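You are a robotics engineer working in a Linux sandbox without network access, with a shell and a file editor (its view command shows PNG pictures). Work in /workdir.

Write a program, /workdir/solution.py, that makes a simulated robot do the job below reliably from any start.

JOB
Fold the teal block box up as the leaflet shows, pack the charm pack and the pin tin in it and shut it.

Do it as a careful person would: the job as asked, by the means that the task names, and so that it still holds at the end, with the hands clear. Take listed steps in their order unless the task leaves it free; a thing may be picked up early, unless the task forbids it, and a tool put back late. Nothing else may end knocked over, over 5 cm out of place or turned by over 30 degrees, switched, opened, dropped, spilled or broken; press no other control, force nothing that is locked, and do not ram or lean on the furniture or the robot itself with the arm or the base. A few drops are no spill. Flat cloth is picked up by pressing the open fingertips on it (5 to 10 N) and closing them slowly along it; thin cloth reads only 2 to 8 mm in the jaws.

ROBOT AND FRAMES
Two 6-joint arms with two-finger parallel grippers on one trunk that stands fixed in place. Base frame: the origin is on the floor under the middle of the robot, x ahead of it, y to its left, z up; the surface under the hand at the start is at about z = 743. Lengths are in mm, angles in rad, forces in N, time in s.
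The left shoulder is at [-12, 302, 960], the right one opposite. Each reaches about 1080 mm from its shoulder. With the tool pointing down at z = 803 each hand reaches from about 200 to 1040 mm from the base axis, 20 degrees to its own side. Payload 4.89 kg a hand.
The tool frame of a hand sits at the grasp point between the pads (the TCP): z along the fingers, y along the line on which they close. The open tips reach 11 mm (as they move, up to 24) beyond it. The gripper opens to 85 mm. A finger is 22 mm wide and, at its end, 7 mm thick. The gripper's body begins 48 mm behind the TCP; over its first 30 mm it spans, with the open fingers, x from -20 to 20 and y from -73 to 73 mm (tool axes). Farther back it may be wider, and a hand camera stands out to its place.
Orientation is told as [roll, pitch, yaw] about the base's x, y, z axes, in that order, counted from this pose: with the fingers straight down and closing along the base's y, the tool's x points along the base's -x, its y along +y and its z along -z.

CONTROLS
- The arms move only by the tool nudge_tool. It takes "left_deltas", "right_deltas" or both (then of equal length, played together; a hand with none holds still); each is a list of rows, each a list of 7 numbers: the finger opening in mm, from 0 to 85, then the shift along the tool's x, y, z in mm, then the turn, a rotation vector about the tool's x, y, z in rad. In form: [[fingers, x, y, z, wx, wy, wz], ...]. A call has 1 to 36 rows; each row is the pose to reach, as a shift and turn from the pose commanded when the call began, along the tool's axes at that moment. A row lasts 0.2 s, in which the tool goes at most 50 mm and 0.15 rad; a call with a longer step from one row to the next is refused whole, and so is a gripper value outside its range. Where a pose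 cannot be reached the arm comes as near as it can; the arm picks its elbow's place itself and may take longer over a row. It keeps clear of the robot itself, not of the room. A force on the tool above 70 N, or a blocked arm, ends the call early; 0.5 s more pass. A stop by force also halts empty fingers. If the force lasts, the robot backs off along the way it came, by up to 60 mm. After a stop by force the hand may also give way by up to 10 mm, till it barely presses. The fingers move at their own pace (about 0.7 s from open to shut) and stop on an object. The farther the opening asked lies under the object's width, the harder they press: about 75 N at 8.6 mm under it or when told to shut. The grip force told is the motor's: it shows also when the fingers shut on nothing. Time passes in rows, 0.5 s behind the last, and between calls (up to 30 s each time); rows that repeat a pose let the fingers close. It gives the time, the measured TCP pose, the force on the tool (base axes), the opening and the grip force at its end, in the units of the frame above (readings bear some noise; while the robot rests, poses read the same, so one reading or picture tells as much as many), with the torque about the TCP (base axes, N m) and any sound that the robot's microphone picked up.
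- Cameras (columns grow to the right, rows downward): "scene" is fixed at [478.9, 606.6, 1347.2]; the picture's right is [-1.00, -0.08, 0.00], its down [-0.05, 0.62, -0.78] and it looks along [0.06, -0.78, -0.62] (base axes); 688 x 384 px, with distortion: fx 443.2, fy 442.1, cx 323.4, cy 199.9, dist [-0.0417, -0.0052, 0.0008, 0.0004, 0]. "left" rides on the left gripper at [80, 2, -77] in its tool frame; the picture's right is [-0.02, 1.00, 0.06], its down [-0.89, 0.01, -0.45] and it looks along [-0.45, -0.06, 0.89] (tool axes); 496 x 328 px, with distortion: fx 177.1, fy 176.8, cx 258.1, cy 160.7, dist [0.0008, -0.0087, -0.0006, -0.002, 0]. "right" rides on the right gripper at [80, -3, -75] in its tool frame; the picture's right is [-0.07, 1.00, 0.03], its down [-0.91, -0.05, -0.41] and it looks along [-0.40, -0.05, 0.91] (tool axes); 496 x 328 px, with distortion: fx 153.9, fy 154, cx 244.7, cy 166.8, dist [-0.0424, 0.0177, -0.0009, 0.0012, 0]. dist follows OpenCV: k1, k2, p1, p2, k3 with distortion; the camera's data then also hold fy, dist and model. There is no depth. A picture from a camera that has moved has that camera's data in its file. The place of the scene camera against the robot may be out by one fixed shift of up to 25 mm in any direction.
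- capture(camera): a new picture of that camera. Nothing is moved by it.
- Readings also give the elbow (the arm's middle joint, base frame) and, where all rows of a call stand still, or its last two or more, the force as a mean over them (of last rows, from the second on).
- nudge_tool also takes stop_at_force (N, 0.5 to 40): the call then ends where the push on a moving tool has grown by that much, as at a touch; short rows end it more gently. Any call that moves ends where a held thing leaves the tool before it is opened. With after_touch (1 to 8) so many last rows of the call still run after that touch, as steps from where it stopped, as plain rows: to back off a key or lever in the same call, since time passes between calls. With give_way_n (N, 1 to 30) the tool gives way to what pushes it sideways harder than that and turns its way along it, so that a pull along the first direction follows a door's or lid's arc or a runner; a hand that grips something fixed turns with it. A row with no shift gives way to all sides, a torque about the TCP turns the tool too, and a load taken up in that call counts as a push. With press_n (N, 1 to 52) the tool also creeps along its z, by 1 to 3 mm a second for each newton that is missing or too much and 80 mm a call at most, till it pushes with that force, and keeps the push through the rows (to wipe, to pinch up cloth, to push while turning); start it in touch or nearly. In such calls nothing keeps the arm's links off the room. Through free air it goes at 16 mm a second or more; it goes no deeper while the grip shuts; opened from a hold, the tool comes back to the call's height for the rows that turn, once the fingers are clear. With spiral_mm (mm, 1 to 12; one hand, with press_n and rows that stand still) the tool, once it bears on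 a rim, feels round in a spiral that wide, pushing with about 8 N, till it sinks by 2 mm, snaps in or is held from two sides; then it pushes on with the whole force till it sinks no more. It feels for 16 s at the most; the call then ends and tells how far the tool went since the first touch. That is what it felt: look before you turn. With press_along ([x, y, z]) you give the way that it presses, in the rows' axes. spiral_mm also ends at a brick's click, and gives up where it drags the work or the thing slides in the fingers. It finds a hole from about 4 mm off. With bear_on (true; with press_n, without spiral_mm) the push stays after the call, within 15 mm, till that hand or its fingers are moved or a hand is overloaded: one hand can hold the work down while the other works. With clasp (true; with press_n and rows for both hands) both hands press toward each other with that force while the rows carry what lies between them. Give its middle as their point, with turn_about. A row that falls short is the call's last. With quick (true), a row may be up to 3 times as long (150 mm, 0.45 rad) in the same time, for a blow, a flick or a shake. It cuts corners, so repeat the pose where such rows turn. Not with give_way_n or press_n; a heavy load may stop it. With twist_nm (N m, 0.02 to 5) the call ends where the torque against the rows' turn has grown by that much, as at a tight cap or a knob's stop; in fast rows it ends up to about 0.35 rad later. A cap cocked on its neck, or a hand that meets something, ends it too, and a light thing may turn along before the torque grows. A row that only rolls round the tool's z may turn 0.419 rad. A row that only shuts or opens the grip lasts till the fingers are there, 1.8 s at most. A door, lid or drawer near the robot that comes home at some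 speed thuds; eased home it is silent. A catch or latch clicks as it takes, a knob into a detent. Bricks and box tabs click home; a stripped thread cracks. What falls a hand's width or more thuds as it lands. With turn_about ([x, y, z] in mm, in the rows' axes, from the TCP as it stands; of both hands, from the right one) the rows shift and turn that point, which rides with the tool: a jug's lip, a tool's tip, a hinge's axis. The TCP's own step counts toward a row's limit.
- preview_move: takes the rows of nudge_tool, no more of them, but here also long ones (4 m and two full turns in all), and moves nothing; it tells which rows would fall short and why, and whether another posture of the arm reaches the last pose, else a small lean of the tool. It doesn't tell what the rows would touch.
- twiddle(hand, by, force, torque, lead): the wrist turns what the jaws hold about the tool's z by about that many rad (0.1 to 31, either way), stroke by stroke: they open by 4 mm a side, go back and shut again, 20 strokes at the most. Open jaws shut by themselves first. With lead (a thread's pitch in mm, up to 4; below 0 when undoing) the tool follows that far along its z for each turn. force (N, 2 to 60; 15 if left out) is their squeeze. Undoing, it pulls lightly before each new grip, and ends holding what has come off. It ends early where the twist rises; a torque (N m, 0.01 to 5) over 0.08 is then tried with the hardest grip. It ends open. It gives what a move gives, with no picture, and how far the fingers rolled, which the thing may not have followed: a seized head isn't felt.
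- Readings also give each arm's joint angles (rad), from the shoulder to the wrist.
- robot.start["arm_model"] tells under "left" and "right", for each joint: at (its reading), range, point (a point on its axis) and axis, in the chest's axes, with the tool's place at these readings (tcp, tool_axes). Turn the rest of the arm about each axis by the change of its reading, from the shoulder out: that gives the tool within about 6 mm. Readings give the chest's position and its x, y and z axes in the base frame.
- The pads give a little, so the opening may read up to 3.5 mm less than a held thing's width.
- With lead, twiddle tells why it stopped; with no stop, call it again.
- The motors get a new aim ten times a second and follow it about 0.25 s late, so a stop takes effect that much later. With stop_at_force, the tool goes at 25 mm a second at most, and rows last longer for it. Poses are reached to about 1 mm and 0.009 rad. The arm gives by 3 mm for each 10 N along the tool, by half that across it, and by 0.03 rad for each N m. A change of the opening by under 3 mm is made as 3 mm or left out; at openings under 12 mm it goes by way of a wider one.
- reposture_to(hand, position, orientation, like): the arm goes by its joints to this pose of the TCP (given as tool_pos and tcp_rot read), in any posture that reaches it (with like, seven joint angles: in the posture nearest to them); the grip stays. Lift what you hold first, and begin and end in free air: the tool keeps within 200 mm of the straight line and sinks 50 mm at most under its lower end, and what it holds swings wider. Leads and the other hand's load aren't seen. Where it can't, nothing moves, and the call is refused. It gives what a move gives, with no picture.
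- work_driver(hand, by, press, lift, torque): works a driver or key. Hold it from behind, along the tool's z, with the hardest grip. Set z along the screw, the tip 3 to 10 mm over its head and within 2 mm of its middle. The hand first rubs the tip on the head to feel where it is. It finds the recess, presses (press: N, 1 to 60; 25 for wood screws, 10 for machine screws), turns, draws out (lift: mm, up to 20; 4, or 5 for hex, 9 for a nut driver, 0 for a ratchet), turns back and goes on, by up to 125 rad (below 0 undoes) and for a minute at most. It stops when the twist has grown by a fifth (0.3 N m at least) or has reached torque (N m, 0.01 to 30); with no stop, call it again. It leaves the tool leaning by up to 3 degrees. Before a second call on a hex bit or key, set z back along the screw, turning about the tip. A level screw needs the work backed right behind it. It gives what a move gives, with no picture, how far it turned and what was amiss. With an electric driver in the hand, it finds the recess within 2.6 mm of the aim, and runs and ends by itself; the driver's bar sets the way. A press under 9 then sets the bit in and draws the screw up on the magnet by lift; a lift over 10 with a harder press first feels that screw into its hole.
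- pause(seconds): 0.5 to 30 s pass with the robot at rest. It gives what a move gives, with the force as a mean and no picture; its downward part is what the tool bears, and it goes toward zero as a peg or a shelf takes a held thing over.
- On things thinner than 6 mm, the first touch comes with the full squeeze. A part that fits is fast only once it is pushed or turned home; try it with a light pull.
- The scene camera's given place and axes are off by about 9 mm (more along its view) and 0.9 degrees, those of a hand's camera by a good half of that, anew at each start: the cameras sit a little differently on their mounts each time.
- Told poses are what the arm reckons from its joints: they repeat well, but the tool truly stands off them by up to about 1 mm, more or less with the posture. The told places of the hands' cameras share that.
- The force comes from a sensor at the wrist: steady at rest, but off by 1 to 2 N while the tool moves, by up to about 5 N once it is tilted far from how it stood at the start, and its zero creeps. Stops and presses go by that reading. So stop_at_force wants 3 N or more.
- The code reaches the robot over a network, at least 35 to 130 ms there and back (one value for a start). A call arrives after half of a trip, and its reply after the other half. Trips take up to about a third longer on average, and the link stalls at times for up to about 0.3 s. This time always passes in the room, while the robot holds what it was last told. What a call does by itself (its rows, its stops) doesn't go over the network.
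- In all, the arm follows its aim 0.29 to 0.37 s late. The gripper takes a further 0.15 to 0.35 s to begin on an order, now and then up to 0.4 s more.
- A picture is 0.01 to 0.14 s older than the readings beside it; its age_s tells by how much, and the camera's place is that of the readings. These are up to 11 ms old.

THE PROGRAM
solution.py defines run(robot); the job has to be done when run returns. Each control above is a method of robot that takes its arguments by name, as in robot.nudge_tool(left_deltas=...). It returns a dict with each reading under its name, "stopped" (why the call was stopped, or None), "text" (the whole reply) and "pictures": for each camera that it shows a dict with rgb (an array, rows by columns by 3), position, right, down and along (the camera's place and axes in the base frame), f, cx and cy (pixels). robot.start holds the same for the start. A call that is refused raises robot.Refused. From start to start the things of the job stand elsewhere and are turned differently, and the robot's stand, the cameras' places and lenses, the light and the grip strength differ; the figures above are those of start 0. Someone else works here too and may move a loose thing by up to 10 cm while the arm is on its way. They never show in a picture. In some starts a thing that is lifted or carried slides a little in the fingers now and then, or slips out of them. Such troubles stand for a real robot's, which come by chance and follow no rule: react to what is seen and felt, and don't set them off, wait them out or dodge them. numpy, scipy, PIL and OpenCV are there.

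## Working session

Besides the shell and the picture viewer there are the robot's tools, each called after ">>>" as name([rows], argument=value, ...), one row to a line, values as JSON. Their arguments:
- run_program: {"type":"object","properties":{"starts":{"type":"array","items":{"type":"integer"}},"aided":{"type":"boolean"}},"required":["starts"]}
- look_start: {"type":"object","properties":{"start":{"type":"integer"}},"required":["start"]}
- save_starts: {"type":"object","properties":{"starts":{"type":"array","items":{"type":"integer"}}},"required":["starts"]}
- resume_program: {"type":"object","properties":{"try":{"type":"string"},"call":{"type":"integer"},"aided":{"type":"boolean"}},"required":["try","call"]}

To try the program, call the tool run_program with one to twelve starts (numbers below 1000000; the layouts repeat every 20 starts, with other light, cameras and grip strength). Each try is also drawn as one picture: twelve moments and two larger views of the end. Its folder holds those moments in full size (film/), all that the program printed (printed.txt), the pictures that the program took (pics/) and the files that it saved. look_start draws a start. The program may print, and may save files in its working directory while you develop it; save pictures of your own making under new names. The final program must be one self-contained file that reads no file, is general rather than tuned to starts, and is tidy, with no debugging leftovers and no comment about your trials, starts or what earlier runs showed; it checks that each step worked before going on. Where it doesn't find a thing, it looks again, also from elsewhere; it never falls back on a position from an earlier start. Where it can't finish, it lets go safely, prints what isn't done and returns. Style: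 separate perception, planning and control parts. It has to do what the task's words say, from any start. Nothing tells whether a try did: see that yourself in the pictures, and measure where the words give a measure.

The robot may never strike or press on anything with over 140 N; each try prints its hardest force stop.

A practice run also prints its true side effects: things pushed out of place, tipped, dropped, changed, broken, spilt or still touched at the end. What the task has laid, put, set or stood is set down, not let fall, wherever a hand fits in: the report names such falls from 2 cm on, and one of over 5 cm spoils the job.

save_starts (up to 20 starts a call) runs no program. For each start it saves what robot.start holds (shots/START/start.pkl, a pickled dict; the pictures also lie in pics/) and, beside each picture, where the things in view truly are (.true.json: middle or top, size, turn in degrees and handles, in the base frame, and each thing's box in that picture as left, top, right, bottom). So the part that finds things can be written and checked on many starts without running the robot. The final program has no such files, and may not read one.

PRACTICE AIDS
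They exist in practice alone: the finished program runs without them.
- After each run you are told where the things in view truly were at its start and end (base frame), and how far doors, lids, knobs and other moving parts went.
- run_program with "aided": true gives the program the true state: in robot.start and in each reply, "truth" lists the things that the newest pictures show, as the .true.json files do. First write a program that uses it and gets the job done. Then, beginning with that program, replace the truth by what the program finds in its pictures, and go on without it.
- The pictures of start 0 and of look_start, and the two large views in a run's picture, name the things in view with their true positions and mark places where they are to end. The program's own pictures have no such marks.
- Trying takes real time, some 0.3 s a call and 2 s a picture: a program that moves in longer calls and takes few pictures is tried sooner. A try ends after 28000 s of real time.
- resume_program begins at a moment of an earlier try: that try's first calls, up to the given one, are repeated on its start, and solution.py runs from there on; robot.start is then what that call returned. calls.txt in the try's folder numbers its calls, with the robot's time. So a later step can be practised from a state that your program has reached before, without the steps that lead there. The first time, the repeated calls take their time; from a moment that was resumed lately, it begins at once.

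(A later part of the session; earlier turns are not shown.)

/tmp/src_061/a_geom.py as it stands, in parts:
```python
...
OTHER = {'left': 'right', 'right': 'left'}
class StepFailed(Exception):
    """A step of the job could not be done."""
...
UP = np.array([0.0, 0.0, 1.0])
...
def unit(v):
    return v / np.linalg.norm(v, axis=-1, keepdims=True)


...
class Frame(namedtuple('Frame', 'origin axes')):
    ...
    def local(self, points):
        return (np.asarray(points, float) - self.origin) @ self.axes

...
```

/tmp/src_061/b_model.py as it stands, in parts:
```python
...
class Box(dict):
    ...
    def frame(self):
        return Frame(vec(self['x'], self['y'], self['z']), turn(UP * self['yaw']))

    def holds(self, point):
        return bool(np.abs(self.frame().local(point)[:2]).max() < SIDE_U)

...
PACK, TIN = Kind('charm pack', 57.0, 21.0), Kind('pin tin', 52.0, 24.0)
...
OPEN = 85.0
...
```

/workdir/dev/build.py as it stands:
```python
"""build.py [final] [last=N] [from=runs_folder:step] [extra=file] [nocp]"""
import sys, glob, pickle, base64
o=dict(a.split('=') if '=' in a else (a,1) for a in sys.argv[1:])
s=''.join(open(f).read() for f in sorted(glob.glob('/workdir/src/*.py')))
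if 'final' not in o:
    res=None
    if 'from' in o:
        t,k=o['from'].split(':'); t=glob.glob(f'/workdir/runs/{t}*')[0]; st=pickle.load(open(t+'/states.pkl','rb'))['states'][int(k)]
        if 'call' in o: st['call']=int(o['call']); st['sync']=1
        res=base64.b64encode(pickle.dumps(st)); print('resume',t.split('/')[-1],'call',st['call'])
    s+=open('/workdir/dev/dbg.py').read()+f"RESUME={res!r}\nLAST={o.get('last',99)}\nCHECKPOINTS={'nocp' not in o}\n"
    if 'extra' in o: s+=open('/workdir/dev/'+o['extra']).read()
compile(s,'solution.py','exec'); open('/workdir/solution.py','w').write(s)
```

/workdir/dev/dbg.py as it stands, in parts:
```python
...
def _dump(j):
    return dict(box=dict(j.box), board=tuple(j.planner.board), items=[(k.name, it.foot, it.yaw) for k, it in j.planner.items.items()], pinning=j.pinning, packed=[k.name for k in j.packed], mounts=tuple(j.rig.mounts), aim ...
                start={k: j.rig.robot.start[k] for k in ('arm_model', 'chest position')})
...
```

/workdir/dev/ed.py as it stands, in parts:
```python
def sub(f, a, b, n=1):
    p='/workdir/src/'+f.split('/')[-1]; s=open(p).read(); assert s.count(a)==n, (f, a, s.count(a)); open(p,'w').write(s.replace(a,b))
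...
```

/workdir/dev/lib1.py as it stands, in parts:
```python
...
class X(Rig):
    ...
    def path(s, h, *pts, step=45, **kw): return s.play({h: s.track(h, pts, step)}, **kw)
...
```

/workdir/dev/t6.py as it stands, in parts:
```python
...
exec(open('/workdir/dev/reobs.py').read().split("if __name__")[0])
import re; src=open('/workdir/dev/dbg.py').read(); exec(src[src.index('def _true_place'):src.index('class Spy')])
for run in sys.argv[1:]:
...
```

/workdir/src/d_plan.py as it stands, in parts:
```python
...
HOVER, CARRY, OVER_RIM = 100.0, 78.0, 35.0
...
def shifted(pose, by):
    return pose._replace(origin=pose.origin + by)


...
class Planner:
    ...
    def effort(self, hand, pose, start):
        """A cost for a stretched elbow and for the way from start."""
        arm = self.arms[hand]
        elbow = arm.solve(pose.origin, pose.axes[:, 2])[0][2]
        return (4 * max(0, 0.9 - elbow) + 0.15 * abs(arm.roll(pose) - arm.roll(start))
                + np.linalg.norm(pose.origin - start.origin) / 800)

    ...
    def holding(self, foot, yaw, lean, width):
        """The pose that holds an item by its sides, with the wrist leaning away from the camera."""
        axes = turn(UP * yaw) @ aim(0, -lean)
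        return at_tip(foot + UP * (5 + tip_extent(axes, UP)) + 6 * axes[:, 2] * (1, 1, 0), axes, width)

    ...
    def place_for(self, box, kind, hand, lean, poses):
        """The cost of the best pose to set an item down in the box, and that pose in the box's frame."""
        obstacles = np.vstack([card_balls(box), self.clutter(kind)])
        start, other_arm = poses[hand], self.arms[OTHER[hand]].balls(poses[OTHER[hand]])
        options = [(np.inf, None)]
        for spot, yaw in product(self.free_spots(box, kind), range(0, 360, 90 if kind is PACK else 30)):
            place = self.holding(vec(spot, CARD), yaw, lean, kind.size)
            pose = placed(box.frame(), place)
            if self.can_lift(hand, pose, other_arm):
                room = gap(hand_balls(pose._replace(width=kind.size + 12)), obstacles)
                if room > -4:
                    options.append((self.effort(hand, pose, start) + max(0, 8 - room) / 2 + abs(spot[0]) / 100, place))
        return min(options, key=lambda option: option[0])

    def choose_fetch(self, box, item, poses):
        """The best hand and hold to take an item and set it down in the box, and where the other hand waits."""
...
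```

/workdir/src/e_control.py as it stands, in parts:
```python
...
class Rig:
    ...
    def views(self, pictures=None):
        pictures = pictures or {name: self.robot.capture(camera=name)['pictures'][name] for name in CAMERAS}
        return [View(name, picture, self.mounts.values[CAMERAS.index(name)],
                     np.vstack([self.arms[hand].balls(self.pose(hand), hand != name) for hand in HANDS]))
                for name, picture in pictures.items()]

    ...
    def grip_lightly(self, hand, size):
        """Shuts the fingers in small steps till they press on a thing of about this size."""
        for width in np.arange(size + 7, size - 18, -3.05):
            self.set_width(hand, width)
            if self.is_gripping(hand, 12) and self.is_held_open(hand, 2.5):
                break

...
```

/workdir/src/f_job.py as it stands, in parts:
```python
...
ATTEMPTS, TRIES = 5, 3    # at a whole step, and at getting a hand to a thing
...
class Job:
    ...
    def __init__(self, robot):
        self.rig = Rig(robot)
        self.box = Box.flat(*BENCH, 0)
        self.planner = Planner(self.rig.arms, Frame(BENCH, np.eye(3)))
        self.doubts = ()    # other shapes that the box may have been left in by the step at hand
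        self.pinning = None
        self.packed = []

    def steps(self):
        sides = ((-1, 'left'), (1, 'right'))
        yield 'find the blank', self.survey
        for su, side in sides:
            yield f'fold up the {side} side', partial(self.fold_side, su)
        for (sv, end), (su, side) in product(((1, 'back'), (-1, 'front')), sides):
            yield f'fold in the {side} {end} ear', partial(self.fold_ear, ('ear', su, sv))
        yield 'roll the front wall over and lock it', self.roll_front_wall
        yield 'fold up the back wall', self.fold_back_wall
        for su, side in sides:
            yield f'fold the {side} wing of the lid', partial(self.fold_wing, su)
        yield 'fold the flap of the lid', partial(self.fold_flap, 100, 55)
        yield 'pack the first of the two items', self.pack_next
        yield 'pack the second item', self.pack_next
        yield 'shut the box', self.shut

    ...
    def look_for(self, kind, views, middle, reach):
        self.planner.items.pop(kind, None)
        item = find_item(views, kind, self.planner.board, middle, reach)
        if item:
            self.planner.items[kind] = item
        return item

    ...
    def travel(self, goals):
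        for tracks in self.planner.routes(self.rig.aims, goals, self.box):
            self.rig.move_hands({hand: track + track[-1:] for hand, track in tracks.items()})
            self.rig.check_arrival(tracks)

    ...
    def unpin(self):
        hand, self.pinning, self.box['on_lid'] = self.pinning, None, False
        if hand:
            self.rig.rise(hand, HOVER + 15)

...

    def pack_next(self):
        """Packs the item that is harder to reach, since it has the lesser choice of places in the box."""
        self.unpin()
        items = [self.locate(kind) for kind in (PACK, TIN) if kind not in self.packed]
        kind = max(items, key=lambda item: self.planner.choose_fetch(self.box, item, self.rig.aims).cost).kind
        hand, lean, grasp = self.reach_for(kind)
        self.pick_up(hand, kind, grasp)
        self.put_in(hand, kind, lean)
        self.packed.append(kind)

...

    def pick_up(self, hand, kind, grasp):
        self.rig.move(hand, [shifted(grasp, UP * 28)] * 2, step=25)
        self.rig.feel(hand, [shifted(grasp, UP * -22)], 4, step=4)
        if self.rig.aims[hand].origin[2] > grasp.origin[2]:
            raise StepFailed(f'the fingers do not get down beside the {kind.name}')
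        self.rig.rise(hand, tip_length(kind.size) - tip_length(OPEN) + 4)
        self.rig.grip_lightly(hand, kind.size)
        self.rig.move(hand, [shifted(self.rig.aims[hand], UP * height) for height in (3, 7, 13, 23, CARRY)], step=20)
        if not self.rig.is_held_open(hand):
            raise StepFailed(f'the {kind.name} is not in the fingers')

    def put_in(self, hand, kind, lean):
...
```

```bash
cd /workdir && python3 - <<'EOF'
import sys; sys.path.insert(0,'dev')
from ed import *
s=open('src/f_job.py').read()
a=s.index("    def pack_next("); b=s.index("    def pick_up(")
s=s[:a]+'''    def pack(self, spared):
        """Packs items till only so many are left outside. The one that is harder to reach has the choice of place."""
        self.unpin()
        for _ in range(2 * TRIES):
            items = [item for item in map(self.locate, (PACK, TIN)) if not self.box.holds(item.foot)]
            if len(items) <= spared:
                return
            fetches = [(item, self.planner.choose_fetch(self.box, item, self.rig.aims)) for item in items]
            item, fetch = max(fetches, key=lambda pair: pair[1].cost)
            grasp = self.reach_for(item, fetch)
            if grasp:
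                self.pick_up(fetch.hand, item.kind, grasp)
                self.put_in(fetch.hand, item.kind, fetch.lean)
        raise StepFailed('the items keep moving')

    def reach_for(self, item, fetch):
        """Brings an open hand over an item. Gives the pose for the grasp, or None if the item is no longer there."""
        _, hand, yaw, lean, aside = fetch
        grasp = self.planner.holding(item.foot, yaw, lean, item.kind.size)
        self.travel({hand: shifted(grasp, UP * CARRY)._replace(width=OPEN), OTHER[hand]: aside})
        seen = self.look_for(item.kind, self.rig.views(), item.foot, 140)
        if not seen or np.linalg.norm(seen.foot - item.foot) > 12:
            return None
        yaw += (seen.yaw - item.yaw + 45) % 90 - 45
        return self.planner.holding(seen.foot, yaw, lean, item.kind.size)._replace(width=OPEN)

'''+s[b:]
s=s.replace("        self.packed = []\n","")
s=s.replace("""'pack the first of the two items', self.pack_next""","""'pack the first of the two items', partial(self.pack, 1)""").replace("""'pack the second item', self.pack_next""","""'pack the second item', partial(self.pack, 0)""")
s=s.replace("""        self.rig.grip_lightly(hand, kind.size)
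""","""        self.rig.grip_lightly(hand, kind.size)
        del self.planner.items[kind]
""")
open('src/f_job.py','w').write(s)
sub('d_plan.py',"""        options = [(np.inf, None)]
        for spot, yaw in product(""","""        others = [box.frame().local(item.foot)[:2] for item in self.items.values() if item.kind != kind]
        options = [(np.inf, None)]
        for spot, yaw in product(""")
sub('d_plan.py',"""                if room > -4:
                    options.append((self.effort(hand, pose, start) + max(0, 8 - room) / 2 + abs(spot[0]) / 100, place))
""","""                in_the_way = abs(spot[0]) / 100 + sum(34 + spot @ unit(other) for other in others) / 60
                if room > -4:
                    options.append((self.effort(hand, pose, start) + max(0, 8 - room) / 2 + in_the_way, place))
""")
s=open('dev/dbg.py').read()
s=s.replace("packed=[k.name for k in j.packed], ","")
open('dev/dbg.py','w').write(s)
EOF
grep -n "def unit" src/a_geom.py; grep -n "packed" src/*.py dev/plan*.py dev/*.sh | head; cat dev/plan_all.sh; grep -n "def find_item" -B45 -A50 src/c_percept.py
```

```text
48:def unit(v):
src/b_model.py:125:    """A thing to be packed, with the middle of its underside in the room."""
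src/f_job.py:443:    print('The box is folded, packed and shut.')
cd /workdir; (python3 dev/t3.py 0 1 2 3 4 5 6 7 8 9 > /tmp/a.txt & python3 dev/t3.py 10 11 12 13 14 15 16 17 18 19 > /tmp/b.txt; wait); cat /tmp/a.txt /tmp/b.txt | awk '{n=split($0,a,"|"); printf "%s %s %s; ", $1, $10, (($0 ~ /FAIL/)?$0:a[n])}'; echo
120-    results = []
121-    for yaw in yaws:
122-        signs = np.zeros((2 * half + 1,) * 2, np.float32)
123-        for polygon, sign in shape:
124-            cells = polygon @ turn(UP * yaw)[:2, :2].T / cell + half
125-            cv2.fillPoly(signs, [np.int32(np.round(cells * 8))], sign, shift=3)
126-        kernel = np.float32((signs > 0) / np.sum(signs > 0) - (signs < 0) / max(1, np.sum(signs < 0)))
127-        _, score, _, place = cv2.minMaxLoc(cv2.matchTemplate(evidence, kernel, cv2.TM_CCORR))
128-        results.append((*(middle[:2] + cell * (vec(place) - slide)), yaw, score))
129-    return max(results, key=lambda result: result[-1])
130-
131-
132-def find_box(views, box, reach, yaws):
133-    """The rough place of the box in its present shape, or None."""
134-    frames = box.changed({'x': 0, 'y': 0, 'yaw': 0}).placements()
135-    shape = [(frames[name](at_height(panel.outline, 0))[:, :2], 1) for name, panel in PANELS.items()]
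136-    x, y, yaw, score = search_plane(views, [2.0 * view.teal - 1 for view in views], shape,
137-                                    box.frame().origin, reach, yaws, 6.0)
138-    return box.changed({'x': x, 'y': y, 'yaw': yaw}) if score > 0.5 else None
139-
140-
141-def find_board(views, box):
142-    """The frame of the board, from its purple edge: x runs across it, away from the robot."""
143-    purple = [(blue > 1.2 * green + 3) & (red > 1.03 * green) for red, green, blue in (view.colours for view in views)]
144-    rim = [(SQUARE * BOARD_HALF, 1), (SQUARE * (BOARD_HALF - 12), 0)]
145-    x, y, yaw, score = search_plane(views, purple, rim, box.frame().origin, 180, box['yaw'] + np.arange(-45, 46), 6.0)
146-    if score < 0.1:
147-        x, y, yaw = box['x'], box['y'], box['yaw']
148-    return Frame(vec(x, y, box['z']), turn(UP * (yaw if cos(yaw) > 0 else yaw + 180)))
149-
150-
151-def item_pixels(view, kind):
152-    red, green, blue = view.colours
153-    if kind is TIN:
154-        return (green > 1.3 * blue + 4) & (red > 0.95 * green) & (red < 1.55 * green)
155-    return (red > 1.18 * green + 3) & (green < 1.35 * blue) & (blue < 1.15 * green)
156-
157-
158-def item_shape(kind):
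159-    """The coloured part of an item's top, and its surround."""
160-    if kind is TIN:
161-        return [(CIRCLE * 0.8 * kind.size, -1), (CIRCLE * 0.5 * kind.size, 1)]
162-    return [(SQUARE * 0.72 * kind.size, -1), (SQUARE * 0.5 * kind.size, 1), (SQUARE * (0.19, 0.55) * kind.size, -1)]
163-
164-
165:def find_item(views, kind, board, middle, reach):
166-    """An item that lies on or beside the board, within reach of a point of its plane, or None."""
167-    bench = board(at_height(SQUARE * (BOARD_HALF + (75, 140)) + (50, 0), kind.height / 2))
168-    images, shape = [item_pixels(view, kind) * view.render([bench]) for view in views], item_shape(kind)
169-    z = middle[2] + kind.height * (0.55 if kind is TIN else 1)
170-    x, y, yaw, _ = search_plane(views, images, shape, vec(middle[:2], z), reach,
171-                                [0] if kind is TIN else range(0, 180, 12), 4.0, unlike_robot=True)
172-    sightings = []
173-    for view, image in zip(views, images):
174-        *place, score = search_plane([view], [image], shape, vec(x, y, z), 20,
175-                                     [0] if kind is TIN else yaw + np.arange(-14, 15, 2), 1.5, unlike_robot=True)
176-        ray = vec(x, y, z) - view.camera.origin
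177-        blur = ray @ ray / max(1, -ray[2]) / view.lens[0, 0]
178-        sightings += [(blur - 6 * score, place)] * (score > 0.42)
179-    if not sightings:
180-        return None
181-    x, y, yaw = min(sightings)[1]
182-    return Item(kind, vec(x, y, middle[2]), yaw)
183-
184-
185-class EdgeMatch:
186-    """The points of the box's silhouette in one view, each matched with the nearest teal edge."""
187-
188-    def __init__(self, view, box, radius):
189-        self.view = view
190-        frames = box.placements()
191-        heights = view.face_heights(frames)
192-        self.flat = {name: at_height(EDGES[name][0], heights[name]) for name in PANELS}
193-        self.kept = slice(None)
194-        points = self.points(frames)
195-        outward = np.vstack([at_height(EDGES[name][1], 0) @ frames[name].axes.T for name in PANELS])
196-        sideways = np.vstack([np.cross(UP, at_height(EDGES[name][1], 0)) @ frames[name].axes.T for name in PANELS])
197-        pixels = view.project(points)
198-        normals = unit((view.project(points + sideways) - pixels)[:, ::-1] * (1, -1) + 1e-9)
199-        normals *= np.sign(((view.project(points + outward) - pixels) * normals).sum(1))[:, None]
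200-        scale = np.maximum(view.camera.local(points)[:, 2], 1) / view.lens[0, 0]
201-
202-        def along(image, offsets):
203-            return view.sample(image, pixels[:, None] + normals[:, None] * np.asarray(offsets)[..., None])
204-
205-        model = view.silhouette(box)
206-        visible = ((along(model, [2.5, 4.5]) < 0.3).all(1) & (along(model, [-2, -4]) > 0.7).all(1)
207-                   & (along(view.clear, [-4, 0, 4]) > 0.99).all(1))
208-        offsets = np.arange(-40, 40.1, 0.5)
209-        teal = along(view.teal, offsets) > 0.5
210-        middles = offsets[:-1] + 0.25
211-        distance = np.where(teal[:, :-1] & ~teal[:, 1:], np.abs(middles), np.inf)
212-        shift = middles[distance.argmin(1)]
213-        window = np.arange(-3.5, 3.6, 0.5)
214-        for _ in range(2):
215-            profile = along(view.tealness, shift[:, None] + window)grep: dev/plan*.py: No such file or directory
```

```bash
cd /workdir && python3 dev/build.py from=061_start307:7 && time bash dev/plan_all.sh
```

```text
resume 061_start307 call 172
0 R*0/13  l 0 0 0 2.3s 1.2s; 1 R*0/13  l 0 0 0 2.2s 1.2s; 2 R*0/13  l 0 0 0 1.8s 1.3s; 3 R*0/6  l 0 0 -15 1.3s 2.0s; 4 R*0/13  l 0 0 0 1.1s 1.0s; 5 R0/13  l 0 0 0 1.3s 1.0s; 6 R*0/12  l 0 0 -15 1.1s 1.7s; 7 R*7/6  l 0 15 -28 1.1s 2.0s; 8 L0/13  r 0 0 0 2.5s 1.4s; 9 R*0/13  l 0 28 0 2.3s 1.5s; 10 R*2/6  l 0 0 -15 1.2s 1.7s; 11 R*0/13  l 0 0 0 2.3s 1.6s; 12 R*0/13  l 0 15 0 2.3s 1.5s; 13 R*0/15  l 0 0 -15 1.1s 1.5s; 14 R*0/13  l 0 0 0 2.3s 1.4s; 15 R*0/13  l 0 0 0 2.2s 1.6s; 16 R*5/20  l 0 15 -28 1.3s 1.5s; 17 R*0/13  l 0 0 0 1.2s 1.3s; 18 R*0/14  l 0 15 0 2.0s 1.9s; 19 R*0/13  l 0 0 0 1.2s 1.4s; 
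real	2m7.645s
user	4m3.909s
sys	0m1.009s
```

```bash
cd /workdir && python3 dev/build.py && rm -rf /tmp/src_068 && cp -r src /tmp/src_068
```

```text
(no output)
```

>>> run_program(starts=[307,317,400,403,406,407,408,410,412,415,416,419], aided=true)

```text
start 307: the program ran to its end; ended at 610 s after 398 calls; force stops 0; side effects: none; picture: runs/068_start307/film.png
truly, at the start (base frame, mm): teal block box middle [703.0, 215.0, 745.0], turned 55.0 degrees; charm pack middle [824.0, -142.0, 754.0], turned -31.0 degrees; teal block box inside top [702.0, 216.0, 746.0], turned 55.0 degrees; pin tin middle [969.0, 2.0, 756.0], turned 8.0 degrees; teal block box right lid wing middle [574.0, 423.0, 745.0], turned to 0.0 degrees (shut 90.0, open 0.0); teal block box lid middle [521.0, 341.0, 745.0], turned to 0.0 degrees (shut 90.0, open 0.0); teal block box right back ear middle [672.0, 368.0, 745.0], turned to 0.0 degrees (shut 90.0, open 0.0); teal block box lid flap middle [437.0, 400.0, 745.0], turned to 0.0 degrees (shut 90.0, open 0.0); teal block box back wall middle [610.0, 279.0, 745.0], turned to -0.0 degrees (shut 90.0, open 0.0); teal block box left lid wing middle [463.0, 263.0, 745.0], turned to 0.0 degrees (shut 90.0, open 0.0); teal block box right side middle [765.0, 304.0, 745.0], turned to -0.0 degrees (shut 90.0, open 0.0); teal block box left back ear middle [549.0, 190.0, 745.0], turned to 0.0 degrees (shut 90.0, open 0.0); purple-edged project board middle [700.0, 218.0, 739.0], turned -51.0 degrees; teal block box left front ear middle [734.0, 62.0, 745.0], turned to -0.0 degrees (shut 90.0, open 0.0); teal block box left side middle [641.0, 126.0, 745.0], turned to -0.0 degrees (shut 90.0, open 0.0); teal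 block box right front ear middle [857.0, 239.0, 745.0], turned to -0.0 degrees (shut 90.0, open 0.0)
truly, at the end (base frame, mm): teal block box inside top [709.0, 206.0, 746.0], turned 52.0 degrees; teal block box wall top middle [776.0, 154.0, 798.0], turned to 93.1 degrees (shut 90.0, open 0.0); teal block box front wall middle [779.0, 152.0, 771.0], turned to 89.5 degrees (shut 90.0, open 0.0); teal block box back wall middle [641.0, 259.0, 771.0], turned to 87.8 degrees (shut 90.0, open 0.0); teal block box inner wall middle [773.0, 157.0, 771.0], turned to 86.2 degrees (shut 90.0, open 0.0); teal block box lid flap middle [770.0, 159.0, 769.0], turned to 85.2 degrees (shut 90.0, open 0.0); teal block box lid middle [705.0, 210.0, 794.0], turned to 94.5 degrees (shut 90.0, open 0.0); teal block box left side middle [660.0, 141.0, 771.0], turned to 89.7 degrees (shut 90.0, open 0.0); teal block box left lid wing middle [661.0, 149.0, 774.0], turned to 96.6 degrees (shut 90.0, open 0.0); teal block box right side middle [761.0, 270.0, 771.0], turned to 89.7 degrees (shut 90.0, open 0.0); purple-edged project board middle [702.0, 218.0, 739.0], turned -52.0 degrees; block box leaflet middle [970.0, 429.0, 867.0], turned -46.0 degrees
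truly, parts that move: teal block box right lid wing turns from 90 (shut) to 0 (open) degrees: 0 at the start, 0 to 172 on the way, 96.6 at the end; teal block box lid turns from 90 (shut) to 0 (open) degrees: 0 at the start, -1.6 to 94.6 on the way, 94.5 at the end; teal block box right back ear turns from 90 (shut) to 0 (open) degrees: 0 at the start, -78.9 to 167.9 on the way, 89.5 at the end; teal block box lid flap turns from 90 (shut) to 0 (open) degrees: 0 at the start, 0 to 110.1 on the way, 85.2 at the end; teal block box back wall turns from 90 (shut) to 0 (open) degrees: -0 at the start, -1.2 to 90.5 on the way, 87.8 at the end; teal block box left lid wing turns from 90 (shut) to 0 (open) degrees: 0 at the start, -0.1 to 172 on the way, 96.6 at the end; teal block box right side turns from 90 (shut) to 0 (open) degrees: -0 at the start, -0 to 162.1 on the way, 89.7 at the end; teal block box left back ear turns from 90 (shut) to 0 (open) degrees: 0 at the start, -78.8 to 167.5 on the way, 90 at the end
step 12 failed: the pin tin is not in the fingers
ALL DONE
t=610 calls=398 real=956

start 317: the program ran to its end; ended at 619 s after 409 calls; force stops 0; side effects: none; picture: runs/068_start317/film.png
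truly, at the start (base frame, mm): teal block box middle [711.0, 67.0, 756.0], turned 11.0 degrees; charm pack middle [645.0, -234.0, 764.0], turned 23.0 degrees; teal block box inside top [711.0, 68.0, 758.0], turned 11.0 degrees; pin tin middle [887.0, -229.0, 767.0], turned 116.0 degrees; teal block box left back ear middle [584.0, 156.0, 756.0], turned to 0.0 degrees (shut 90.0, open 0.0); teal block box left lid wing middle [572.0, 268.0, 756.0], turned to 0.0 degrees (shut 90.0, open 0.0); teal block box left side middle [605.0, 46.0, 756.0], turned to -0.0 degrees (shut 90.0, open 0.0); teal block box back wall middle [690.0, 178.0, 756.0], turned to -0.0 degrees (shut 90.0, open 0.0); teal block box lid middle [669.0, 284.0, 756.0], turned to 0.0 degrees (shut 90.0, open 0.0); purple-edged project board middle [709.0, 65.0, 750.0], turned -78.0 degrees; teal block box left front ear middle [627.0, -65.0, 756.0], turned to -0.0 degrees (shut 90.0, open 0.0); teal block box lid flap middle [649.0, 385.0, 756.0], turned to 0.0 degrees (shut 90.0, open 0.0); teal block box right back ear middle [796.0, 198.0, 756.0], turned to 0.0 degrees (shut 90.0, open 0.0); teal block box right lid wing middle [764.0, 306.0, 756.0], turned to 0.0 degrees (shut 90.0, open 0.0); teal block box front wall middle [733.0, -45.0, 756.0], turned to -0.0 degrees (shut 90.0, open 0.0); teal block box right side middle [818.0, 87.0, 756.0], turned to -0.0 degrees (shut 90.0, open 0.0)
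truly, at the end (base frame, mm): teal block box middle [723.0, 61.0, 756.0], turned 8.0 degrees; teal block box wall top middle [734.0, -21.0, 809.0], turned to 93.5 degrees (shut 90.0, open 0.0); teal block box front wall middle [735.0, -25.0, 783.0], turned to 89.5 degrees (shut 90.0, open 0.0); teal block box back wall middle [710.0, 148.0, 783.0], turned to 88.4 degrees (shut 90.0, open 0.0); teal block box left back ear middle [659.0, 136.0, 783.0], turned to 89.5 degrees (shut 90.0, open 0.0); teal block box inner wall middle [734.0, -18.0, 783.0], turned to 85.7 degrees (shut 90.0, open 0.0); teal block box left front ear middle [683.0, -29.0, 783.0], turned to 89.6 degrees (shut 90.0, open 0.0); teal block box lid flap middle [733.0, -13.0, 780.0], turned to 86.0 degrees (shut 90.0, open 0.0); teal block box lid middle [722.0, 68.0, 806.0], turned to 93.9 degrees (shut 90.0, open 0.0); teal block box left lid wing middle [648.0, 55.0, 785.0], turned to 97.5 degrees (shut 90.0, open 0.0); teal block box left side middle [642.0, 50.0, 783.0], turned to 89.9 degrees (shut 90.0, open 0.0); teal block box right side middle [803.0, 73.0, 783.0], turned to 89.9 degrees (shut 90.0, open 0.0); purple-edged project board middle [710.0, 66.0, 750.0], turned -78.0 degrees; block box leaflet middle [1017.0, 104.0, 878.0], turned -81.0 degrees
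truly, parts that move: teal block box left back ear turns from 90 (shut) to 0 (open) degrees: 0 at the start, -78.8 to 167.6 on the way, 89.5 at the end; teal block box left lid wing turns from 90 (shut) to 0 (open) degrees: 0 at the start, 0 to 172 on the way, 97.5 at the end; teal block box left side turns from 90 (shut) to 0 (open) degrees: -0 at the start, -0 to 162.1 on the way, 89.9 at the end; teal block box back wall turns from 90 (shut) to 0 (open) degrees: -0 at the start, -1.2 to 90.5 on the way, 88.4 at the end; teal block box lid turns from 90 (shut) to 0 (open) degrees: 0 at the start, -1.5 to 93.9 on the way, 93.9 at the end; teal block box left front ear turns from 90 (shut) to 0 (open) degrees: -0 at the start, -78.8 to 166.3 on the way, 89.6 at the end; teal block box lid flap turns from 90 (shut) to 0 (open) degrees: 0 at the start, 0 to 108.4 on the way, 86 at the end; teal block box right back ear turns from 90 (shut) to 0 (open) degrees: 0 at the start, -78.9 to 166.8 on the way, 96.8 at the end
ALL DONE
t=618 calls=409 real=1026

start 400: the program ran to its end; ended at 564 s after 369 calls; force stops 0; side effects: none; picture: runs/068_start400/film.png
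truly, at the start (base frame, mm): teal block box middle [526.0, -116.0, 753.0], turned 12.0 degrees; charm pack middle [606.0, -469.0, 762.0], turned 94.0 degrees; teal block box inside top [526.0, -115.0, 755.0], turned 12.0 degrees; pin tin middle [431.0, -453.0, 764.0], turned 31.0 degrees; teal block box left side middle [420.0, -139.0, 753.0], turned to 0.0 degrees (shut 90.0, open 0.0); purple-edged project board middle [527.0, -112.0, 747.0], turned -97.0 degrees; teal block box back wall middle [503.0, -5.0, 753.0], turned to -0.0 degrees (shut 90.0, open 0.0); teal block box left back ear middle [397.0, -29.0, 753.0], turned to 0.0 degrees (shut 90.0, open 0.0); teal block box front wall middle [550.0, -227.0, 753.0], turned to -0.0 degrees (shut 90.0, open 0.0); teal block box left front ear middle [444.0, -249.0, 753.0], turned to -0.0 degrees (shut 90.0, open 0.0); teal block box right side middle [632.0, -94.0, 753.0], turned to -0.0 degrees (shut 90.0, open 0.0); teal block box right back ear middle [608.0, 16.0, 753.0], turned to 0.0 degrees (shut 90.0, open 0.0); teal block box lid middle [480.0, 100.0, 753.0], turned to -0.0 degrees (shut 90.0, open 0.0); teal block box left lid wing middle [384.0, 83.0, 753.0], turned to 0.0 degrees (shut 90.0, open 0.0); teal block box wall top middle [556.0, -256.0, 753.0], turned to -0.0 degrees (shut 90.0, open 0.0); teal block box inner wall middle [562.0, -285.0, 753.0], turned to -0.0 degrees (shut 90.0, open 0.0)
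truly, at the end (base frame, mm): teal block box wall top middle [541.0, -207.0, 806.0], turned to 93.5 degrees (shut 90.0, open 0.0); teal block box back wall middle [511.0, -39.0, 780.0], turned to 87.8 degrees (shut 90.0, open 0.0); teal block box front wall middle [542.0, -211.0, 780.0], turned to 89.5 degrees (shut 90.0, open 0.0); teal block box inner wall middle [541.0, -204.0, 780.0], turned to 85.7 degrees (shut 90.0, open 0.0); teal block box lid flap middle [540.0, -199.0, 778.0], turned to 85.2 degrees (shut 90.0, open 0.0); teal block box lid middle [525.0, -118.0, 803.0], turned to 94.5 degrees (shut 90.0, open 0.0); teal block box left side middle [446.0, -140.0, 780.0], turned to 89.8 degrees (shut 90.0, open 0.0); teal block box left lid wing middle [452.0, -134.0, 782.0], turned to 95.8 degrees (shut 90.0, open 0.0); teal block box right side middle [607.0, -111.0, 780.0], turned to 89.8 degrees (shut 90.0, open 0.0); purple-edged project board middle [528.0, -113.0, 747.0], turned -97.0 degrees; block box leaflet middle [862.0, -128.0, 875.0], turned -100.0 degrees
truly, parts that move: teal block box left side turns from 90 (shut) to 0 (open) degrees: 0 at the start, 0 to 162.1 on the way, 89.8 at the end; teal block box back wall turns from 90 (shut) to 0 (open) degrees: -0 at the start, -0.2 to 90.5 on the way, 87.8 at the end; teal block box left back ear turns from 90 (shut) to 0 (open) degrees: 0 at the start, -78.9 to 167.9 on the way, 91.7 at the end; teal block box front wall turns from 90 (shut) to 0 (open) degrees: -0 at the start, -0 to 90.5 on the way, 89.5 at the end; teal block box left front ear turns from 90 (shut) to 0 (open) degrees: -0 at the start, -78.8 to 167.8 on the way, 89.6 at the end; teal block box right side turns from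 90 (shut) to 0 (open) degrees: -0 at the start, -0 to 161.9 on the way, 89.8 at the end; teal block box right back ear turns from 90 (shut) to 0 (open) degrees: 0 at the start, -78.9 to 167.8 on the way, 90.1 at the end; teal block box lid turns from 90 (shut) to 0 (open) degrees: -0 at the start, -1.6 to 94.6 on the way, 94.5 at the end
ALL DONE
t=564 calls=369 real=899

start 403: the program ran to its end; ended at 566 s after 360 calls; force stops 0; side effects: none; picture: runs/068_start403/film.png
truly, at the start (base frame, mm): teal block box middle [669.0, 243.0, 752.0], turned 38.0 degrees; charm pack middle [778.0, -13.0, 760.0], turned -152.0 degrees; teal block box inside top [668.0, 244.0, 754.0], turned 38.0 degrees; pin tin middle [986.0, 73.0, 763.0], turned 17.0 degrees; teal block box lid middle [533.0, 417.0, 752.0], turned to 0.0 degrees (shut 90.0, open 0.0); teal block box left lid wing middle [454.0, 360.0, 752.0], turned to 0.0 degrees (shut 90.0, open 0.0); teal block box back wall middle [600.0, 332.0, 752.0], turned to -0.0 degrees (shut 90.0, open 0.0); teal block box left back ear middle [515.0, 265.0, 752.0], turned to 0.0 degrees (shut 90.0, open 0.0); teal block box lid flap middle [470.0, 499.0, 752.0], turned to 0.0 degrees (shut 90.0, open 0.0); teal block box right lid wing middle [608.0, 480.0, 752.0], turned to 0.0 degrees (shut 90.0, open 0.0); teal block box right back ear middle [685.0, 398.0, 752.0], turned to 0.0 degrees (shut 90.0, open 0.0); teal block box left side middle [584.0, 176.0, 752.0], turned to -0.0 degrees (shut 90.0, open 0.0); purple-edged project board middle [713.0, 241.0, 746.0], turned -53.0 degrees; teal block box right side middle [755.0, 309.0, 752.0], turned to -0.0 degrees (shut 90.0, open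 0.0); teal block box left front ear middle [654.0, 88.0, 752.0], turned to -0.0 degrees (shut 90.0, open 0.0); teal block box front wall middle [739.0, 153.0, 752.0], turned to -0.0 degrees (shut 90.0, open 0.0)
truly, at the end (base frame, mm): teal block box middle [678.0, 243.0, 752.0], turned 36.0 degrees; teal block box wall top middle [728.0, 175.0, 805.0], turned to 93.3 degrees (shut 90.0, open 0.0); teal block box front wall middle [730.0, 173.0, 779.0], turned to 89.5 degrees (shut 90.0, open 0.0); teal block box back wall middle [626.0, 313.0, 779.0], turned to 87.8 degrees (shut 90.0, open 0.0); teal block box inner wall middle [725.0, 178.0, 779.0], turned to 85.9 degrees (shut 90.0, open 0.0); teal block box left front ear middle [686.0, 144.0, 779.0], turned to 89.6 degrees (shut 90.0, open 0.0); teal block box left back ear middle [587.0, 279.0, 779.0], turned to 89.5 degrees (shut 90.0, open 0.0); teal block box lid flap middle [723.0, 182.0, 777.0], turned to 85.2 degrees (shut 90.0, open 0.0); teal block box lid middle [674.0, 248.0, 802.0], turned to 94.5 degrees (shut 90.0, open 0.0); teal block box left lid wing middle [615.0, 202.0, 782.0], turned to 96.7 degrees (shut 90.0, open 0.0); teal block box left side middle [612.0, 194.0, 779.0], turned to 89.9 degrees (shut 90.0, open 0.0); purple-edged project board middle [715.0, 242.0, 746.0], turned -54.0 degrees; teal block box right side middle [744.0, 291.0, 779.0], turned to 89.9 degrees (shut 90.0, open 0.0); block box leaflet middle [915.0, 510.0, 875.0], turned -57.0 degrees
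truly, parts that move: teal block box lid turns from 90 (shut) to 0 (open) degrees: 0 at the start, -1.5 to 94.6 on the way, 94.5 at the end; teal block box left lid wing turns from 90 (shut) to 0 (open) degrees: 0 at the start, 0 to 172 on the way, 96.7 at the end; teal block box back wall turns from 90 (shut) to 0 (open) degrees: -0 at the start, -0.9 to 90.5 on the way, 87.8 at the end; teal block box left back ear turns from 90 (shut) to 0 (open) degrees: 0 at the start, -78.9 to 167.8 on the way, 89.5 at the end; teal block box lid flap turns from 90 (shut) to 0 (open) degrees: 0 at the start, 0 to 111.4 on the way, 85.2 at the end; teal block box right lid wing turns from 90 (shut) to 0 (open) degrees: 0 at the start, 0 to 172 on the way, 96.7 at the end; teal block box right back ear turns from 90 (shut) to 0 (open) degrees: 0 at the start, -78.9 to 168.1 on the way, 90 at the end; teal block box left side turns from 90 (shut) to 0 (open) degrees: -0 at the start, -0 to 162 on the way, 89.9 at the end
ALL DONE
t=566 calls=360 real=878

start 406: the program ran to its end; ended at 559 s after 366 calls; force stops 0; side effects: none; picture: runs/068_start406/film.png
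truly, at the start (base frame, mm): teal block box middle [692.0, 136.0, 759.0], turned 41.0 degrees; charm pack middle [902.0, -16.0, 768.0], turned 112.0 degrees; teal block box inside top [691.0, 137.0, 760.0], turned 41.0 degrees; pin tin middle [987.0, -62.0, 770.0], turned -91.0 degrees; teal block box back wall middle [618.0, 221.0, 759.0], turned to -0.0 degrees (shut 90.0, open 0.0); teal block box right back ear middle [700.0, 292.0, 759.0], turned to 0.0 degrees (shut 90.0, open 0.0); teal block box lid middle [548.0, 303.0, 759.0], turned to 0.0 degrees (shut 90.0, open 0.0); teal block box right lid wing middle [619.0, 370.0, 759.0], turned to 0.0 degrees (shut 90.0, open 0.0); teal block box right side middle [774.0, 207.0, 759.0], turned to -0.0 degrees (shut 90.0, open 0.0); teal block box left back ear middle [537.0, 150.0, 759.0], turned to 0.0 degrees (shut 90.0, open 0.0); teal block box left lid wing middle [471.0, 242.0, 759.0], turned to 0.0 degrees (shut 90.0, open 0.0); teal block box left side middle [611.0, 65.0, 759.0], turned to -0.0 degrees (shut 90.0, open 0.0); teal block box lid flap middle [480.0, 381.0, 759.0], turned to -0.0 degrees (shut 90.0, open 0.0); teal block box left front ear middle [684.0, -20.0, 759.0], turned to -0.0 degrees (shut 90.0, open 0.0); purple-edged project board middle [784.0, 117.0, 753.0], turned -51.0 degrees; teal block box front wall middle [766.0, 50.0, 759.0], turned to -0.0 degrees (shut 90.0, open 0.0)
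truly, at the end (base frame, mm): teal block box middle [692.0, 129.0, 759.0], turned 39.0 degrees; teal block box inside top [691.0, 130.0, 760.0], turned 39.0 degrees; teal block box wall top middle [746.0, 64.0, 812.0], turned to 93.5 degrees (shut 90.0, open 0.0); teal block box front wall middle [748.0, 62.0, 786.0], turned to 89.5 degrees (shut 90.0, open 0.0); teal block box left front ear middle [705.0, 31.0, 786.0], turned to 89.6 degrees (shut 90.0, open 0.0); teal block box back wall middle [637.0, 197.0, 786.0], turned to 87.8 degrees (shut 90.0, open 0.0); teal block box inner wall middle [743.0, 67.0, 785.0], turned to 85.7 degrees (shut 90.0, open 0.0); teal block box lid flap middle [740.0, 71.0, 783.0], turned to 85.2 degrees (shut 90.0, open 0.0); teal block box left back ear middle [599.0, 160.0, 786.0], turned to 89.5 degrees (shut 90.0, open 0.0); teal block box lid middle [688.0, 134.0, 809.0], turned to 94.5 degrees (shut 90.0, open 0.0); purple-edged project board middle [785.0, 117.0, 753.0], turned -51.0 degrees; teal block box left side middle [629.0, 77.0, 786.0], turned to 89.9 degrees (shut 90.0, open 0.0); teal block box left lid wing middle [632.0, 85.0, 788.0], turned to 96.4 degrees (shut 90.0, open 0.0); teal block box right side middle [755.0, 181.0, 786.0], turned to 89.9 degrees (shut 90.0, open 0.0)
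truly, parts that move: teal block box back wall turns from 90 (shut) to 0 (open) degrees: -0 at the start, -1 to 90.5 on the way, 87.8 at the end; teal block box right back ear turns from 90 (shut) to 0 (open) degrees: 0 at the start, -78.9 to 167.5 on the way, 97.2 at the end; teal block box lid turns from 90 (shut) to 0 (open) degrees: 0 at the start, -1.8 to 94.6 on the way, 94.5 at the end; teal block box right lid wing turns from 90 (shut) to 0 (open) degrees: 0 at the start, 0 to 172 on the way, 96.3 at the end; teal block box right side turns from 90 (shut) to 0 (open) degrees: -0 at the start, -0 to 161.9 on the way, 89.9 at the end; teal block box left back ear turns from 90 (shut) to 0 (open) degrees: 0 at the start, -78.8 to 167.3 on the way, 89.5 at the end; teal block box left lid wing turns from 90 (shut) to 0 (open) degrees: 0 at the start, -0.5 to 172 on the way, 96.4 at the end; teal block box left side turns from 90 (shut) to 0 (open) degrees: -0 at the start, -0.1 to 162.1 on the way, 89.9 at the end
ALL DONE
t=559 calls=366 real=894

start 407: the program ran to its end; ended at 570 s after 371 calls; force stops 0; side effects: none; picture: runs/068_start407/film.png
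truly, at the start (base frame, mm): teal block box middle [703.0, 215.0, 745.0], turned 55.0 degrees; charm pack middle [824.0, -142.0, 754.0], turned -31.0 degrees; teal block box inside top [702.0, 216.0, 746.0], turned 55.0 degrees; pin tin middle [969.0, 2.0, 756.0], turned 8.0 degrees; teal block box back wall middle [610.0, 279.0, 745.0], turned to -0.0 degrees (shut 90.0, open 0.0); teal block box lid middle [521.0, 341.0, 745.0], turned to 0.0 degrees (shut 90.0, open 0.0); teal block box right back ear middle [672.0, 368.0, 745.0], turned to 0.0 degrees (shut 90.0, open 0.0); teal block box left back ear middle [549.0, 190.0, 745.0], turned to 0.0 degrees (shut 90.0, open 0.0); teal block box right lid wing middle [574.0, 423.0, 745.0], turned to 0.0 degrees (shut 90.0, open 0.0); teal block box left lid wing middle [463.0, 263.0, 745.0], turned to 0.0 degrees (shut 90.0, open 0.0); purple-edged project board middle [700.0, 218.0, 739.0], turned -51.0 degrees; teal block box lid flap middle [437.0, 400.0, 745.0], turned to 0.0 degrees (shut 90.0, open 0.0); teal block box right side middle [765.0, 304.0, 745.0], turned to -0.0 degrees (shut 90.0, open 0.0); teal block box left side middle [641.0, 126.0, 745.0], turned to -0.0 degrees (shut 90.0, open 0.0); teal block box front wall middle [796.0, 150.0, 745.0], turned to -0.0 degrees (shut 90.0, open 0.0); teal block box right front ear middle [857.0, 239.0, 745.0], turned to -0.0 degrees (shut 90.0, open 0.0)
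truly, at the end (base frame, mm): teal block box middle [708.0, 210.0, 745.0], turned 53.0 degrees; teal block box inside top [707.0, 211.0, 746.0], turned 53.0 degrees; teal block box wall top middle [775.0, 160.0, 798.0], turned to 93.2 degrees (shut 90.0, open 0.0); teal block box back wall middle [638.0, 263.0, 771.0], turned to 87.8 degrees (shut 90.0, open 0.0); teal block box front wall middle [777.0, 158.0, 771.0], turned to 89.5 degrees (shut 90.0, open 0.0); teal block box inner wall middle [771.0, 162.0, 771.0], turned to 86.0 degrees (shut 90.0, open 0.0); teal block box lid flap middle [768.0, 165.0, 769.0], turned to 85.2 degrees (shut 90.0, open 0.0); teal block box lid middle [702.0, 215.0, 794.0], turned to 94.5 degrees (shut 90.0, open 0.0); teal block box left side middle [659.0, 145.0, 771.0], turned to 89.7 degrees (shut 90.0, open 0.0); teal block box left lid wing middle [659.0, 153.0, 774.0], turned to 96.2 degrees (shut 90.0, open 0.0); teal block box right side middle [757.0, 275.0, 771.0], turned to 89.7 degrees (shut 90.0, open 0.0); purple-edged project board middle [703.0, 219.0, 739.0], turned -52.0 degrees; block box leaflet middle [970.0, 429.0, 867.0], turned -46.0 degrees
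truly, parts that move: teal block box back wall turns from 90 (shut) to 0 (open) degrees: -0 at the start, -0.8 to 90.5 on the way, 87.8 at the end; teal block box lid turns from 90 (shut) to 0 (open) degrees: 0 at the start, -2.1 to 94.6 on the way, 94.5 at the end; teal block box right back ear turns from 90 (shut) to 0 (open) degrees: 0 at the start, -78.9 to 167.4 on the way, 89.5 at the end; teal block box left back ear turns from 90 (shut) to 0 (open) degrees: 0 at the start, -78.8 to 166.2 on the way, 89.5 at the end; teal block box right lid wing turns from 90 (shut) to 0 (open) degrees: 0 at the start, 0 to 172 on the way, 96.3 at the end; teal block box left lid wing turns from 90 (shut) to 0 (open) degrees: 0 at the start, 0 to 172 on the way, 96.2 at the end; teal block box lid flap turns from 90 (shut) to 0 (open) degrees: 0 at the start, 0 to 104 on the way, 85.2 at the end; teal block box right side turns from 90 (shut) to 0 (open) degrees: -0 at the start, -0 to 162 on the way, 89.7 at the end
ALL DONE
t=570 calls=371 real=895

start 408: the program ran to its end; ended at 547 s after 368 calls; force stops 0; side effects: none; picture: runs/068_start408/film.png
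truly, at the start (base frame, mm): teal block box middle [666.0, 201.0, 756.0], turned -165.0 degrees; charm pack middle [910.0, -82.0, 764.0], turned 135.0 degrees; teal block box inside top [666.0, 200.0, 757.0], turned -165.0 degrees; pin tin middle [915.0, -184.0, 763.0], turned -139.0 degrees; teal block box wall top middle [628.0, 340.0, 756.0], turned to 0.0 degrees (shut 90.0, open 0.0); teal block box inner wall middle [620.0, 368.0, 756.0], turned to 0.0 degrees (shut 90.0, open 0.0); teal block box front wall middle [636.0, 311.0, 756.0], turned to -0.0 degrees (shut 90.0, open 0.0); teal block box right front ear middle [532.0, 282.0, 756.0], turned to -0.0 degrees (shut 90.0, open 0.0); teal block box left front ear middle [740.0, 338.0, 756.0], turned to -0.0 degrees (shut 90.0, open 0.0); teal block box lid flap middle [751.0, -112.0, 756.0], turned to 0.0 degrees (shut 90.0, open 0.0); teal block box right side middle [561.0, 173.0, 756.0], turned to -0.0 degrees (shut 90.0, open 0.0); teal block box left side middle [770.0, 230.0, 756.0], turned to -0.0 degrees (shut 90.0, open 0.0); teal block box right lid wing middle [630.0, -41.0, 756.0], turned to 0.0 degrees (shut 90.0, open 0.0); teal block box lid middle [724.0, -12.0, 756.0], turned to 0.0 degrees (shut 90.0, open 0.0); purple-edged project board middle [697.0, 138.0, 750.0], turned -57.0 degrees; teal block box back wall middle [695.0, 92.0, 756.0], turned to -0.0 degrees (shut 90.0, open 0.0)
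truly, at the end (base frame, mm): teal block box wall top middle [648.0, 285.0, 809.0], turned to 90.9 degrees (shut 90.0, open 0.0); teal block box right front ear middle [598.0, 270.0, 783.0], turned to 89.6 degrees (shut 90.0, open 0.0); teal block box back wall middle [695.0, 121.0, 783.0], turned to 89.1 degrees (shut 90.0, open 0.0); teal block box front wall middle [647.0, 288.0, 783.0], turned to 89.5 degrees (shut 90.0, open 0.0); teal block box inner wall middle [649.0, 281.0, 783.0], turned to 88.3 degrees (shut 90.0, open 0.0); teal block box lid flap middle [650.0, 277.0, 780.0], turned to 86.8 degrees (shut 90.0, open 0.0); teal block box lid middle [672.0, 199.0, 806.0], turned to 93.2 degrees (shut 90.0, open 0.0); purple-edged project board middle [699.0, 139.0, 750.0], turned -57.0 degrees; teal block box right side middle [592.0, 182.0, 783.0], turned to 89.5 degrees (shut 90.0, open 0.0); teal block box right lid wing middle [600.0, 181.0, 785.0], turned to 96.8 degrees (shut 90.0, open 0.0); teal block box left side middle [750.0, 227.0, 783.0], turned to 89.6 degrees (shut 90.0, open 0.0); block box leaflet middle [960.0, 308.0, 878.0], turned -54.0 degrees
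truly, parts that move: teal block box wall top turns from 90 (shut) to 0 (open) degrees: 0 at the start, 0 to 91 on the way, 90.9 at the end; teal block box inner wall turns from 90 (shut) to 0 (open) degrees: 0 at the start, 0 to 110.5 on the way, 88.3 at the end; teal block box front wall turns from 90 (shut) to 0 (open) degrees: -0 at the start, -0 to 90.5 on the way, 89.5 at the end; teal block box right front ear turns from 90 (shut) to 0 (open) degrees: -0 at the start, -78.9 to 166.7 on the way, 89.6 at the end; teal block box left front ear turns from 90 (shut) to 0 (open) degrees: -0 at the start, -78.9 to 167.3 on the way, 89.6 at the end; teal block box lid flap turns from 90 (shut) to 0 (open) degrees: 0 at the start, 0 to 106.1 on the way, 86.8 at the end; teal block box right side turns from 90 (shut) to 0 (open) degrees: -0 at the start, -0 to 162.1 on the way, 89.5 at the end; teal block box left side turns from 90 (shut) to 0 (open) degrees: -0 at the start, -0 to 161.7 on the way, 89.6 at the end
ALL DONE
t=547 calls=368 real=857

start 410: the program ran to its end; ended at 589 s after 369 calls; force stops 0; side effects: none; picture: runs/068_start410/film.png
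truly, at the start (base frame, mm): teal block box middle [730.0, 186.0, 753.0], turned 37.0 degrees; charm pack middle [751.0, -103.0, 762.0], turned 174.0 degrees; teal block box inside top [729.0, 187.0, 755.0], turned 37.0 degrees; pin tin middle [881.0, -150.0, 764.0], turned 164.0 degrees; teal block box left back ear middle [576.0, 210.0, 753.0], turned to 0.0 degrees (shut 90.0, open 0.0); teal block box left lid wing middle [517.0, 306.0, 753.0], turned to 0.0 degrees (shut 90.0, open 0.0); teal block box left side middle [644.0, 120.0, 753.0], turned to -0.0 degrees (shut 90.0, open 0.0); teal block box back wall middle [662.0, 276.0, 753.0], turned to -0.0 degrees (shut 90.0, open 0.0); teal block box lid middle [597.0, 362.0, 753.0], turned to 0.0 degrees (shut 90.0, open 0.0); purple-edged project board middle [733.0, 184.0, 747.0], turned -58.0 degrees; teal block box lid flap middle [534.0, 444.0, 753.0], turned to 0.0 degrees (shut 90.0, open 0.0); teal block box left front ear middle [712.0, 31.0, 753.0], turned to -0.0 degrees (shut 90.0, open 0.0); teal block box right lid wing middle [673.0, 424.0, 753.0], turned to 0.0 degrees (shut 90.0, open 0.0); teal block box right back ear middle [749.0, 341.0, 753.0], turned to 0.0 degrees (shut 90.0, open 0.0); teal block box right side middle [817.0, 251.0, 753.0], turned to -0.0 degrees (shut 90.0, open 0.0); teal block box front wall middle [799.0, 95.0, 753.0], turned to -0.0 degrees (shut 90.0, open 0.0)
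truly, at the end (base frame, mm): teal block box middle [732.0, 170.0, 753.0], turned 36.0 degrees; teal block box inside top [731.0, 171.0, 755.0], turned 36.0 degrees; teal block box wall top middle [781.0, 102.0, 806.0], turned to 93.7 degrees (shut 90.0, open 0.0); teal block box front wall middle [783.0, 99.0, 780.0], turned to 89.5 degrees (shut 90.0, open 0.0); teal block box left front ear middle [738.0, 71.0, 780.0], turned to 89.6 degrees (shut 90.0, open 0.0); teal block box inner wall middle [779.0, 105.0, 780.0], turned to 85.5 degrees (shut 90.0, open 0.0); teal block box lid flap middle [776.0, 109.0, 778.0], turned to 85.2 degrees (shut 90.0, open 0.0); teal block box back wall middle [681.0, 241.0, 780.0], turned to 87.8 degrees (shut 90.0, open 0.0); teal block box left back ear middle [641.0, 207.0, 780.0], turned to 89.5 degrees (shut 90.0, open 0.0); teal block box lid middle [728.0, 175.0, 803.0], turned to 94.5 degrees (shut 90.0, open 0.0); teal block box left lid wing middle [669.0, 130.0, 783.0], turned to 97.4 degrees (shut 90.0, open 0.0); teal block box left side middle [666.0, 122.0, 780.0], turned to 90.1 degrees (shut 90.0, open 0.0); teal block box right side middle [798.0, 217.0, 780.0], turned to 90.0 degrees (shut 90.0, open 0.0); purple-edged project board middle [733.0, 184.0, 747.0], turned -58.0 degrees; block box leaflet middle [1079.0, 221.0, 876.0], turned -61.0 degrees
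truly, parts that move: teal block box left back ear turns from 90 (shut) to 0 (open) degrees: 0 at the start, -78.9 to 167.1 on the way, 89.5 at the end; teal block box left lid wing turns from 90 (shut) to 0 (open) degrees: 0 at the start, 0 to 172 on the way, 97.4 at the end; teal block box left side turns from 90 (shut) to 0 (open) degrees: -0 at the start, -0 to 162 on the way, 90.1 at the end; teal block box back wall turns from 90 (shut) to 0 (open) degrees: -0 at the start, -0.2 to 90.5 on the way, 87.8 at the end; teal block box lid turns from 90 (shut) to 0 (open) degrees: 0 at the start, -1.6 to 94.5 on the way, 94.5 at the end; teal block box lid flap turns from 90 (shut) to 0 (open) degrees: 0 at the start, 0 to 117.2 on the way, 85.2 at the end; teal block box left front ear turns from 90 (shut) to 0 (open) degrees: -0 at the start, -78.9 to 167.8 on the way, 89.6 at the end; teal block box right lid wing turns from 90 (shut) to 0 (open) degrees: 0 at the start, 0 to 172 on the way, 97.2 at the end
ALL DONE
t=588 calls=369 real=911

start 412: the program ran to its end; ended at 554 s after 391 calls; force stops 0; side effects: none; picture: runs/068_start412/film.png
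truly, at the start (base frame, mm): teal block box middle [402.0, -70.0, 749.0], turned 8.0 degrees; charm pack middle [370.0, -352.0, 758.0], turned 82.0 degrees; teal block box inside top [402.0, -68.0, 751.0], turned 8.0 degrees; pin tin middle [563.0, -297.0, 760.0], turned -71.0 degrees; block box leaflet middle [751.0, -106.0, 871.0], turned -86.0 degrees; teal block box right back ear middle [493.0, 57.0, 749.0], turned to 0.0 degrees (shut 90.0, open 0.0); teal block box right side middle [509.0, -54.0, 749.0], turned to -0.0 degrees (shut 90.0, open 0.0); teal block box right lid wing middle [467.0, 167.0, 749.0], turned to 0.0 degrees (shut 90.0, open 0.0); teal block box inner wall middle [427.0, -240.0, 749.0], turned to 0.0 degrees (shut 90.0, open 0.0); teal block box wall top middle [423.0, -211.0, 749.0], turned to -0.0 degrees (shut 90.0, open 0.0); teal block box back wall middle [386.0, 42.0, 749.0], turned to -0.0 degrees (shut 90.0, open 0.0); teal block box front wall middle [419.0, -182.0, 749.0], turned to -0.0 degrees (shut 90.0, open 0.0); teal block box right front ear middle [525.0, -166.0, 749.0], turned to -0.0 degrees (shut 90.0, open 0.0); teal block box left front ear middle [312.0, -196.0, 749.0], turned to -0.0 degrees (shut 90.0, open 0.0); teal block box lid middle [371.0, 149.0, 749.0], turned to 0.0 degrees (shut 90.0, open 0.0); purple-edged project board middle [418.0, -104.0, 743.0], turned -87.0 degrees
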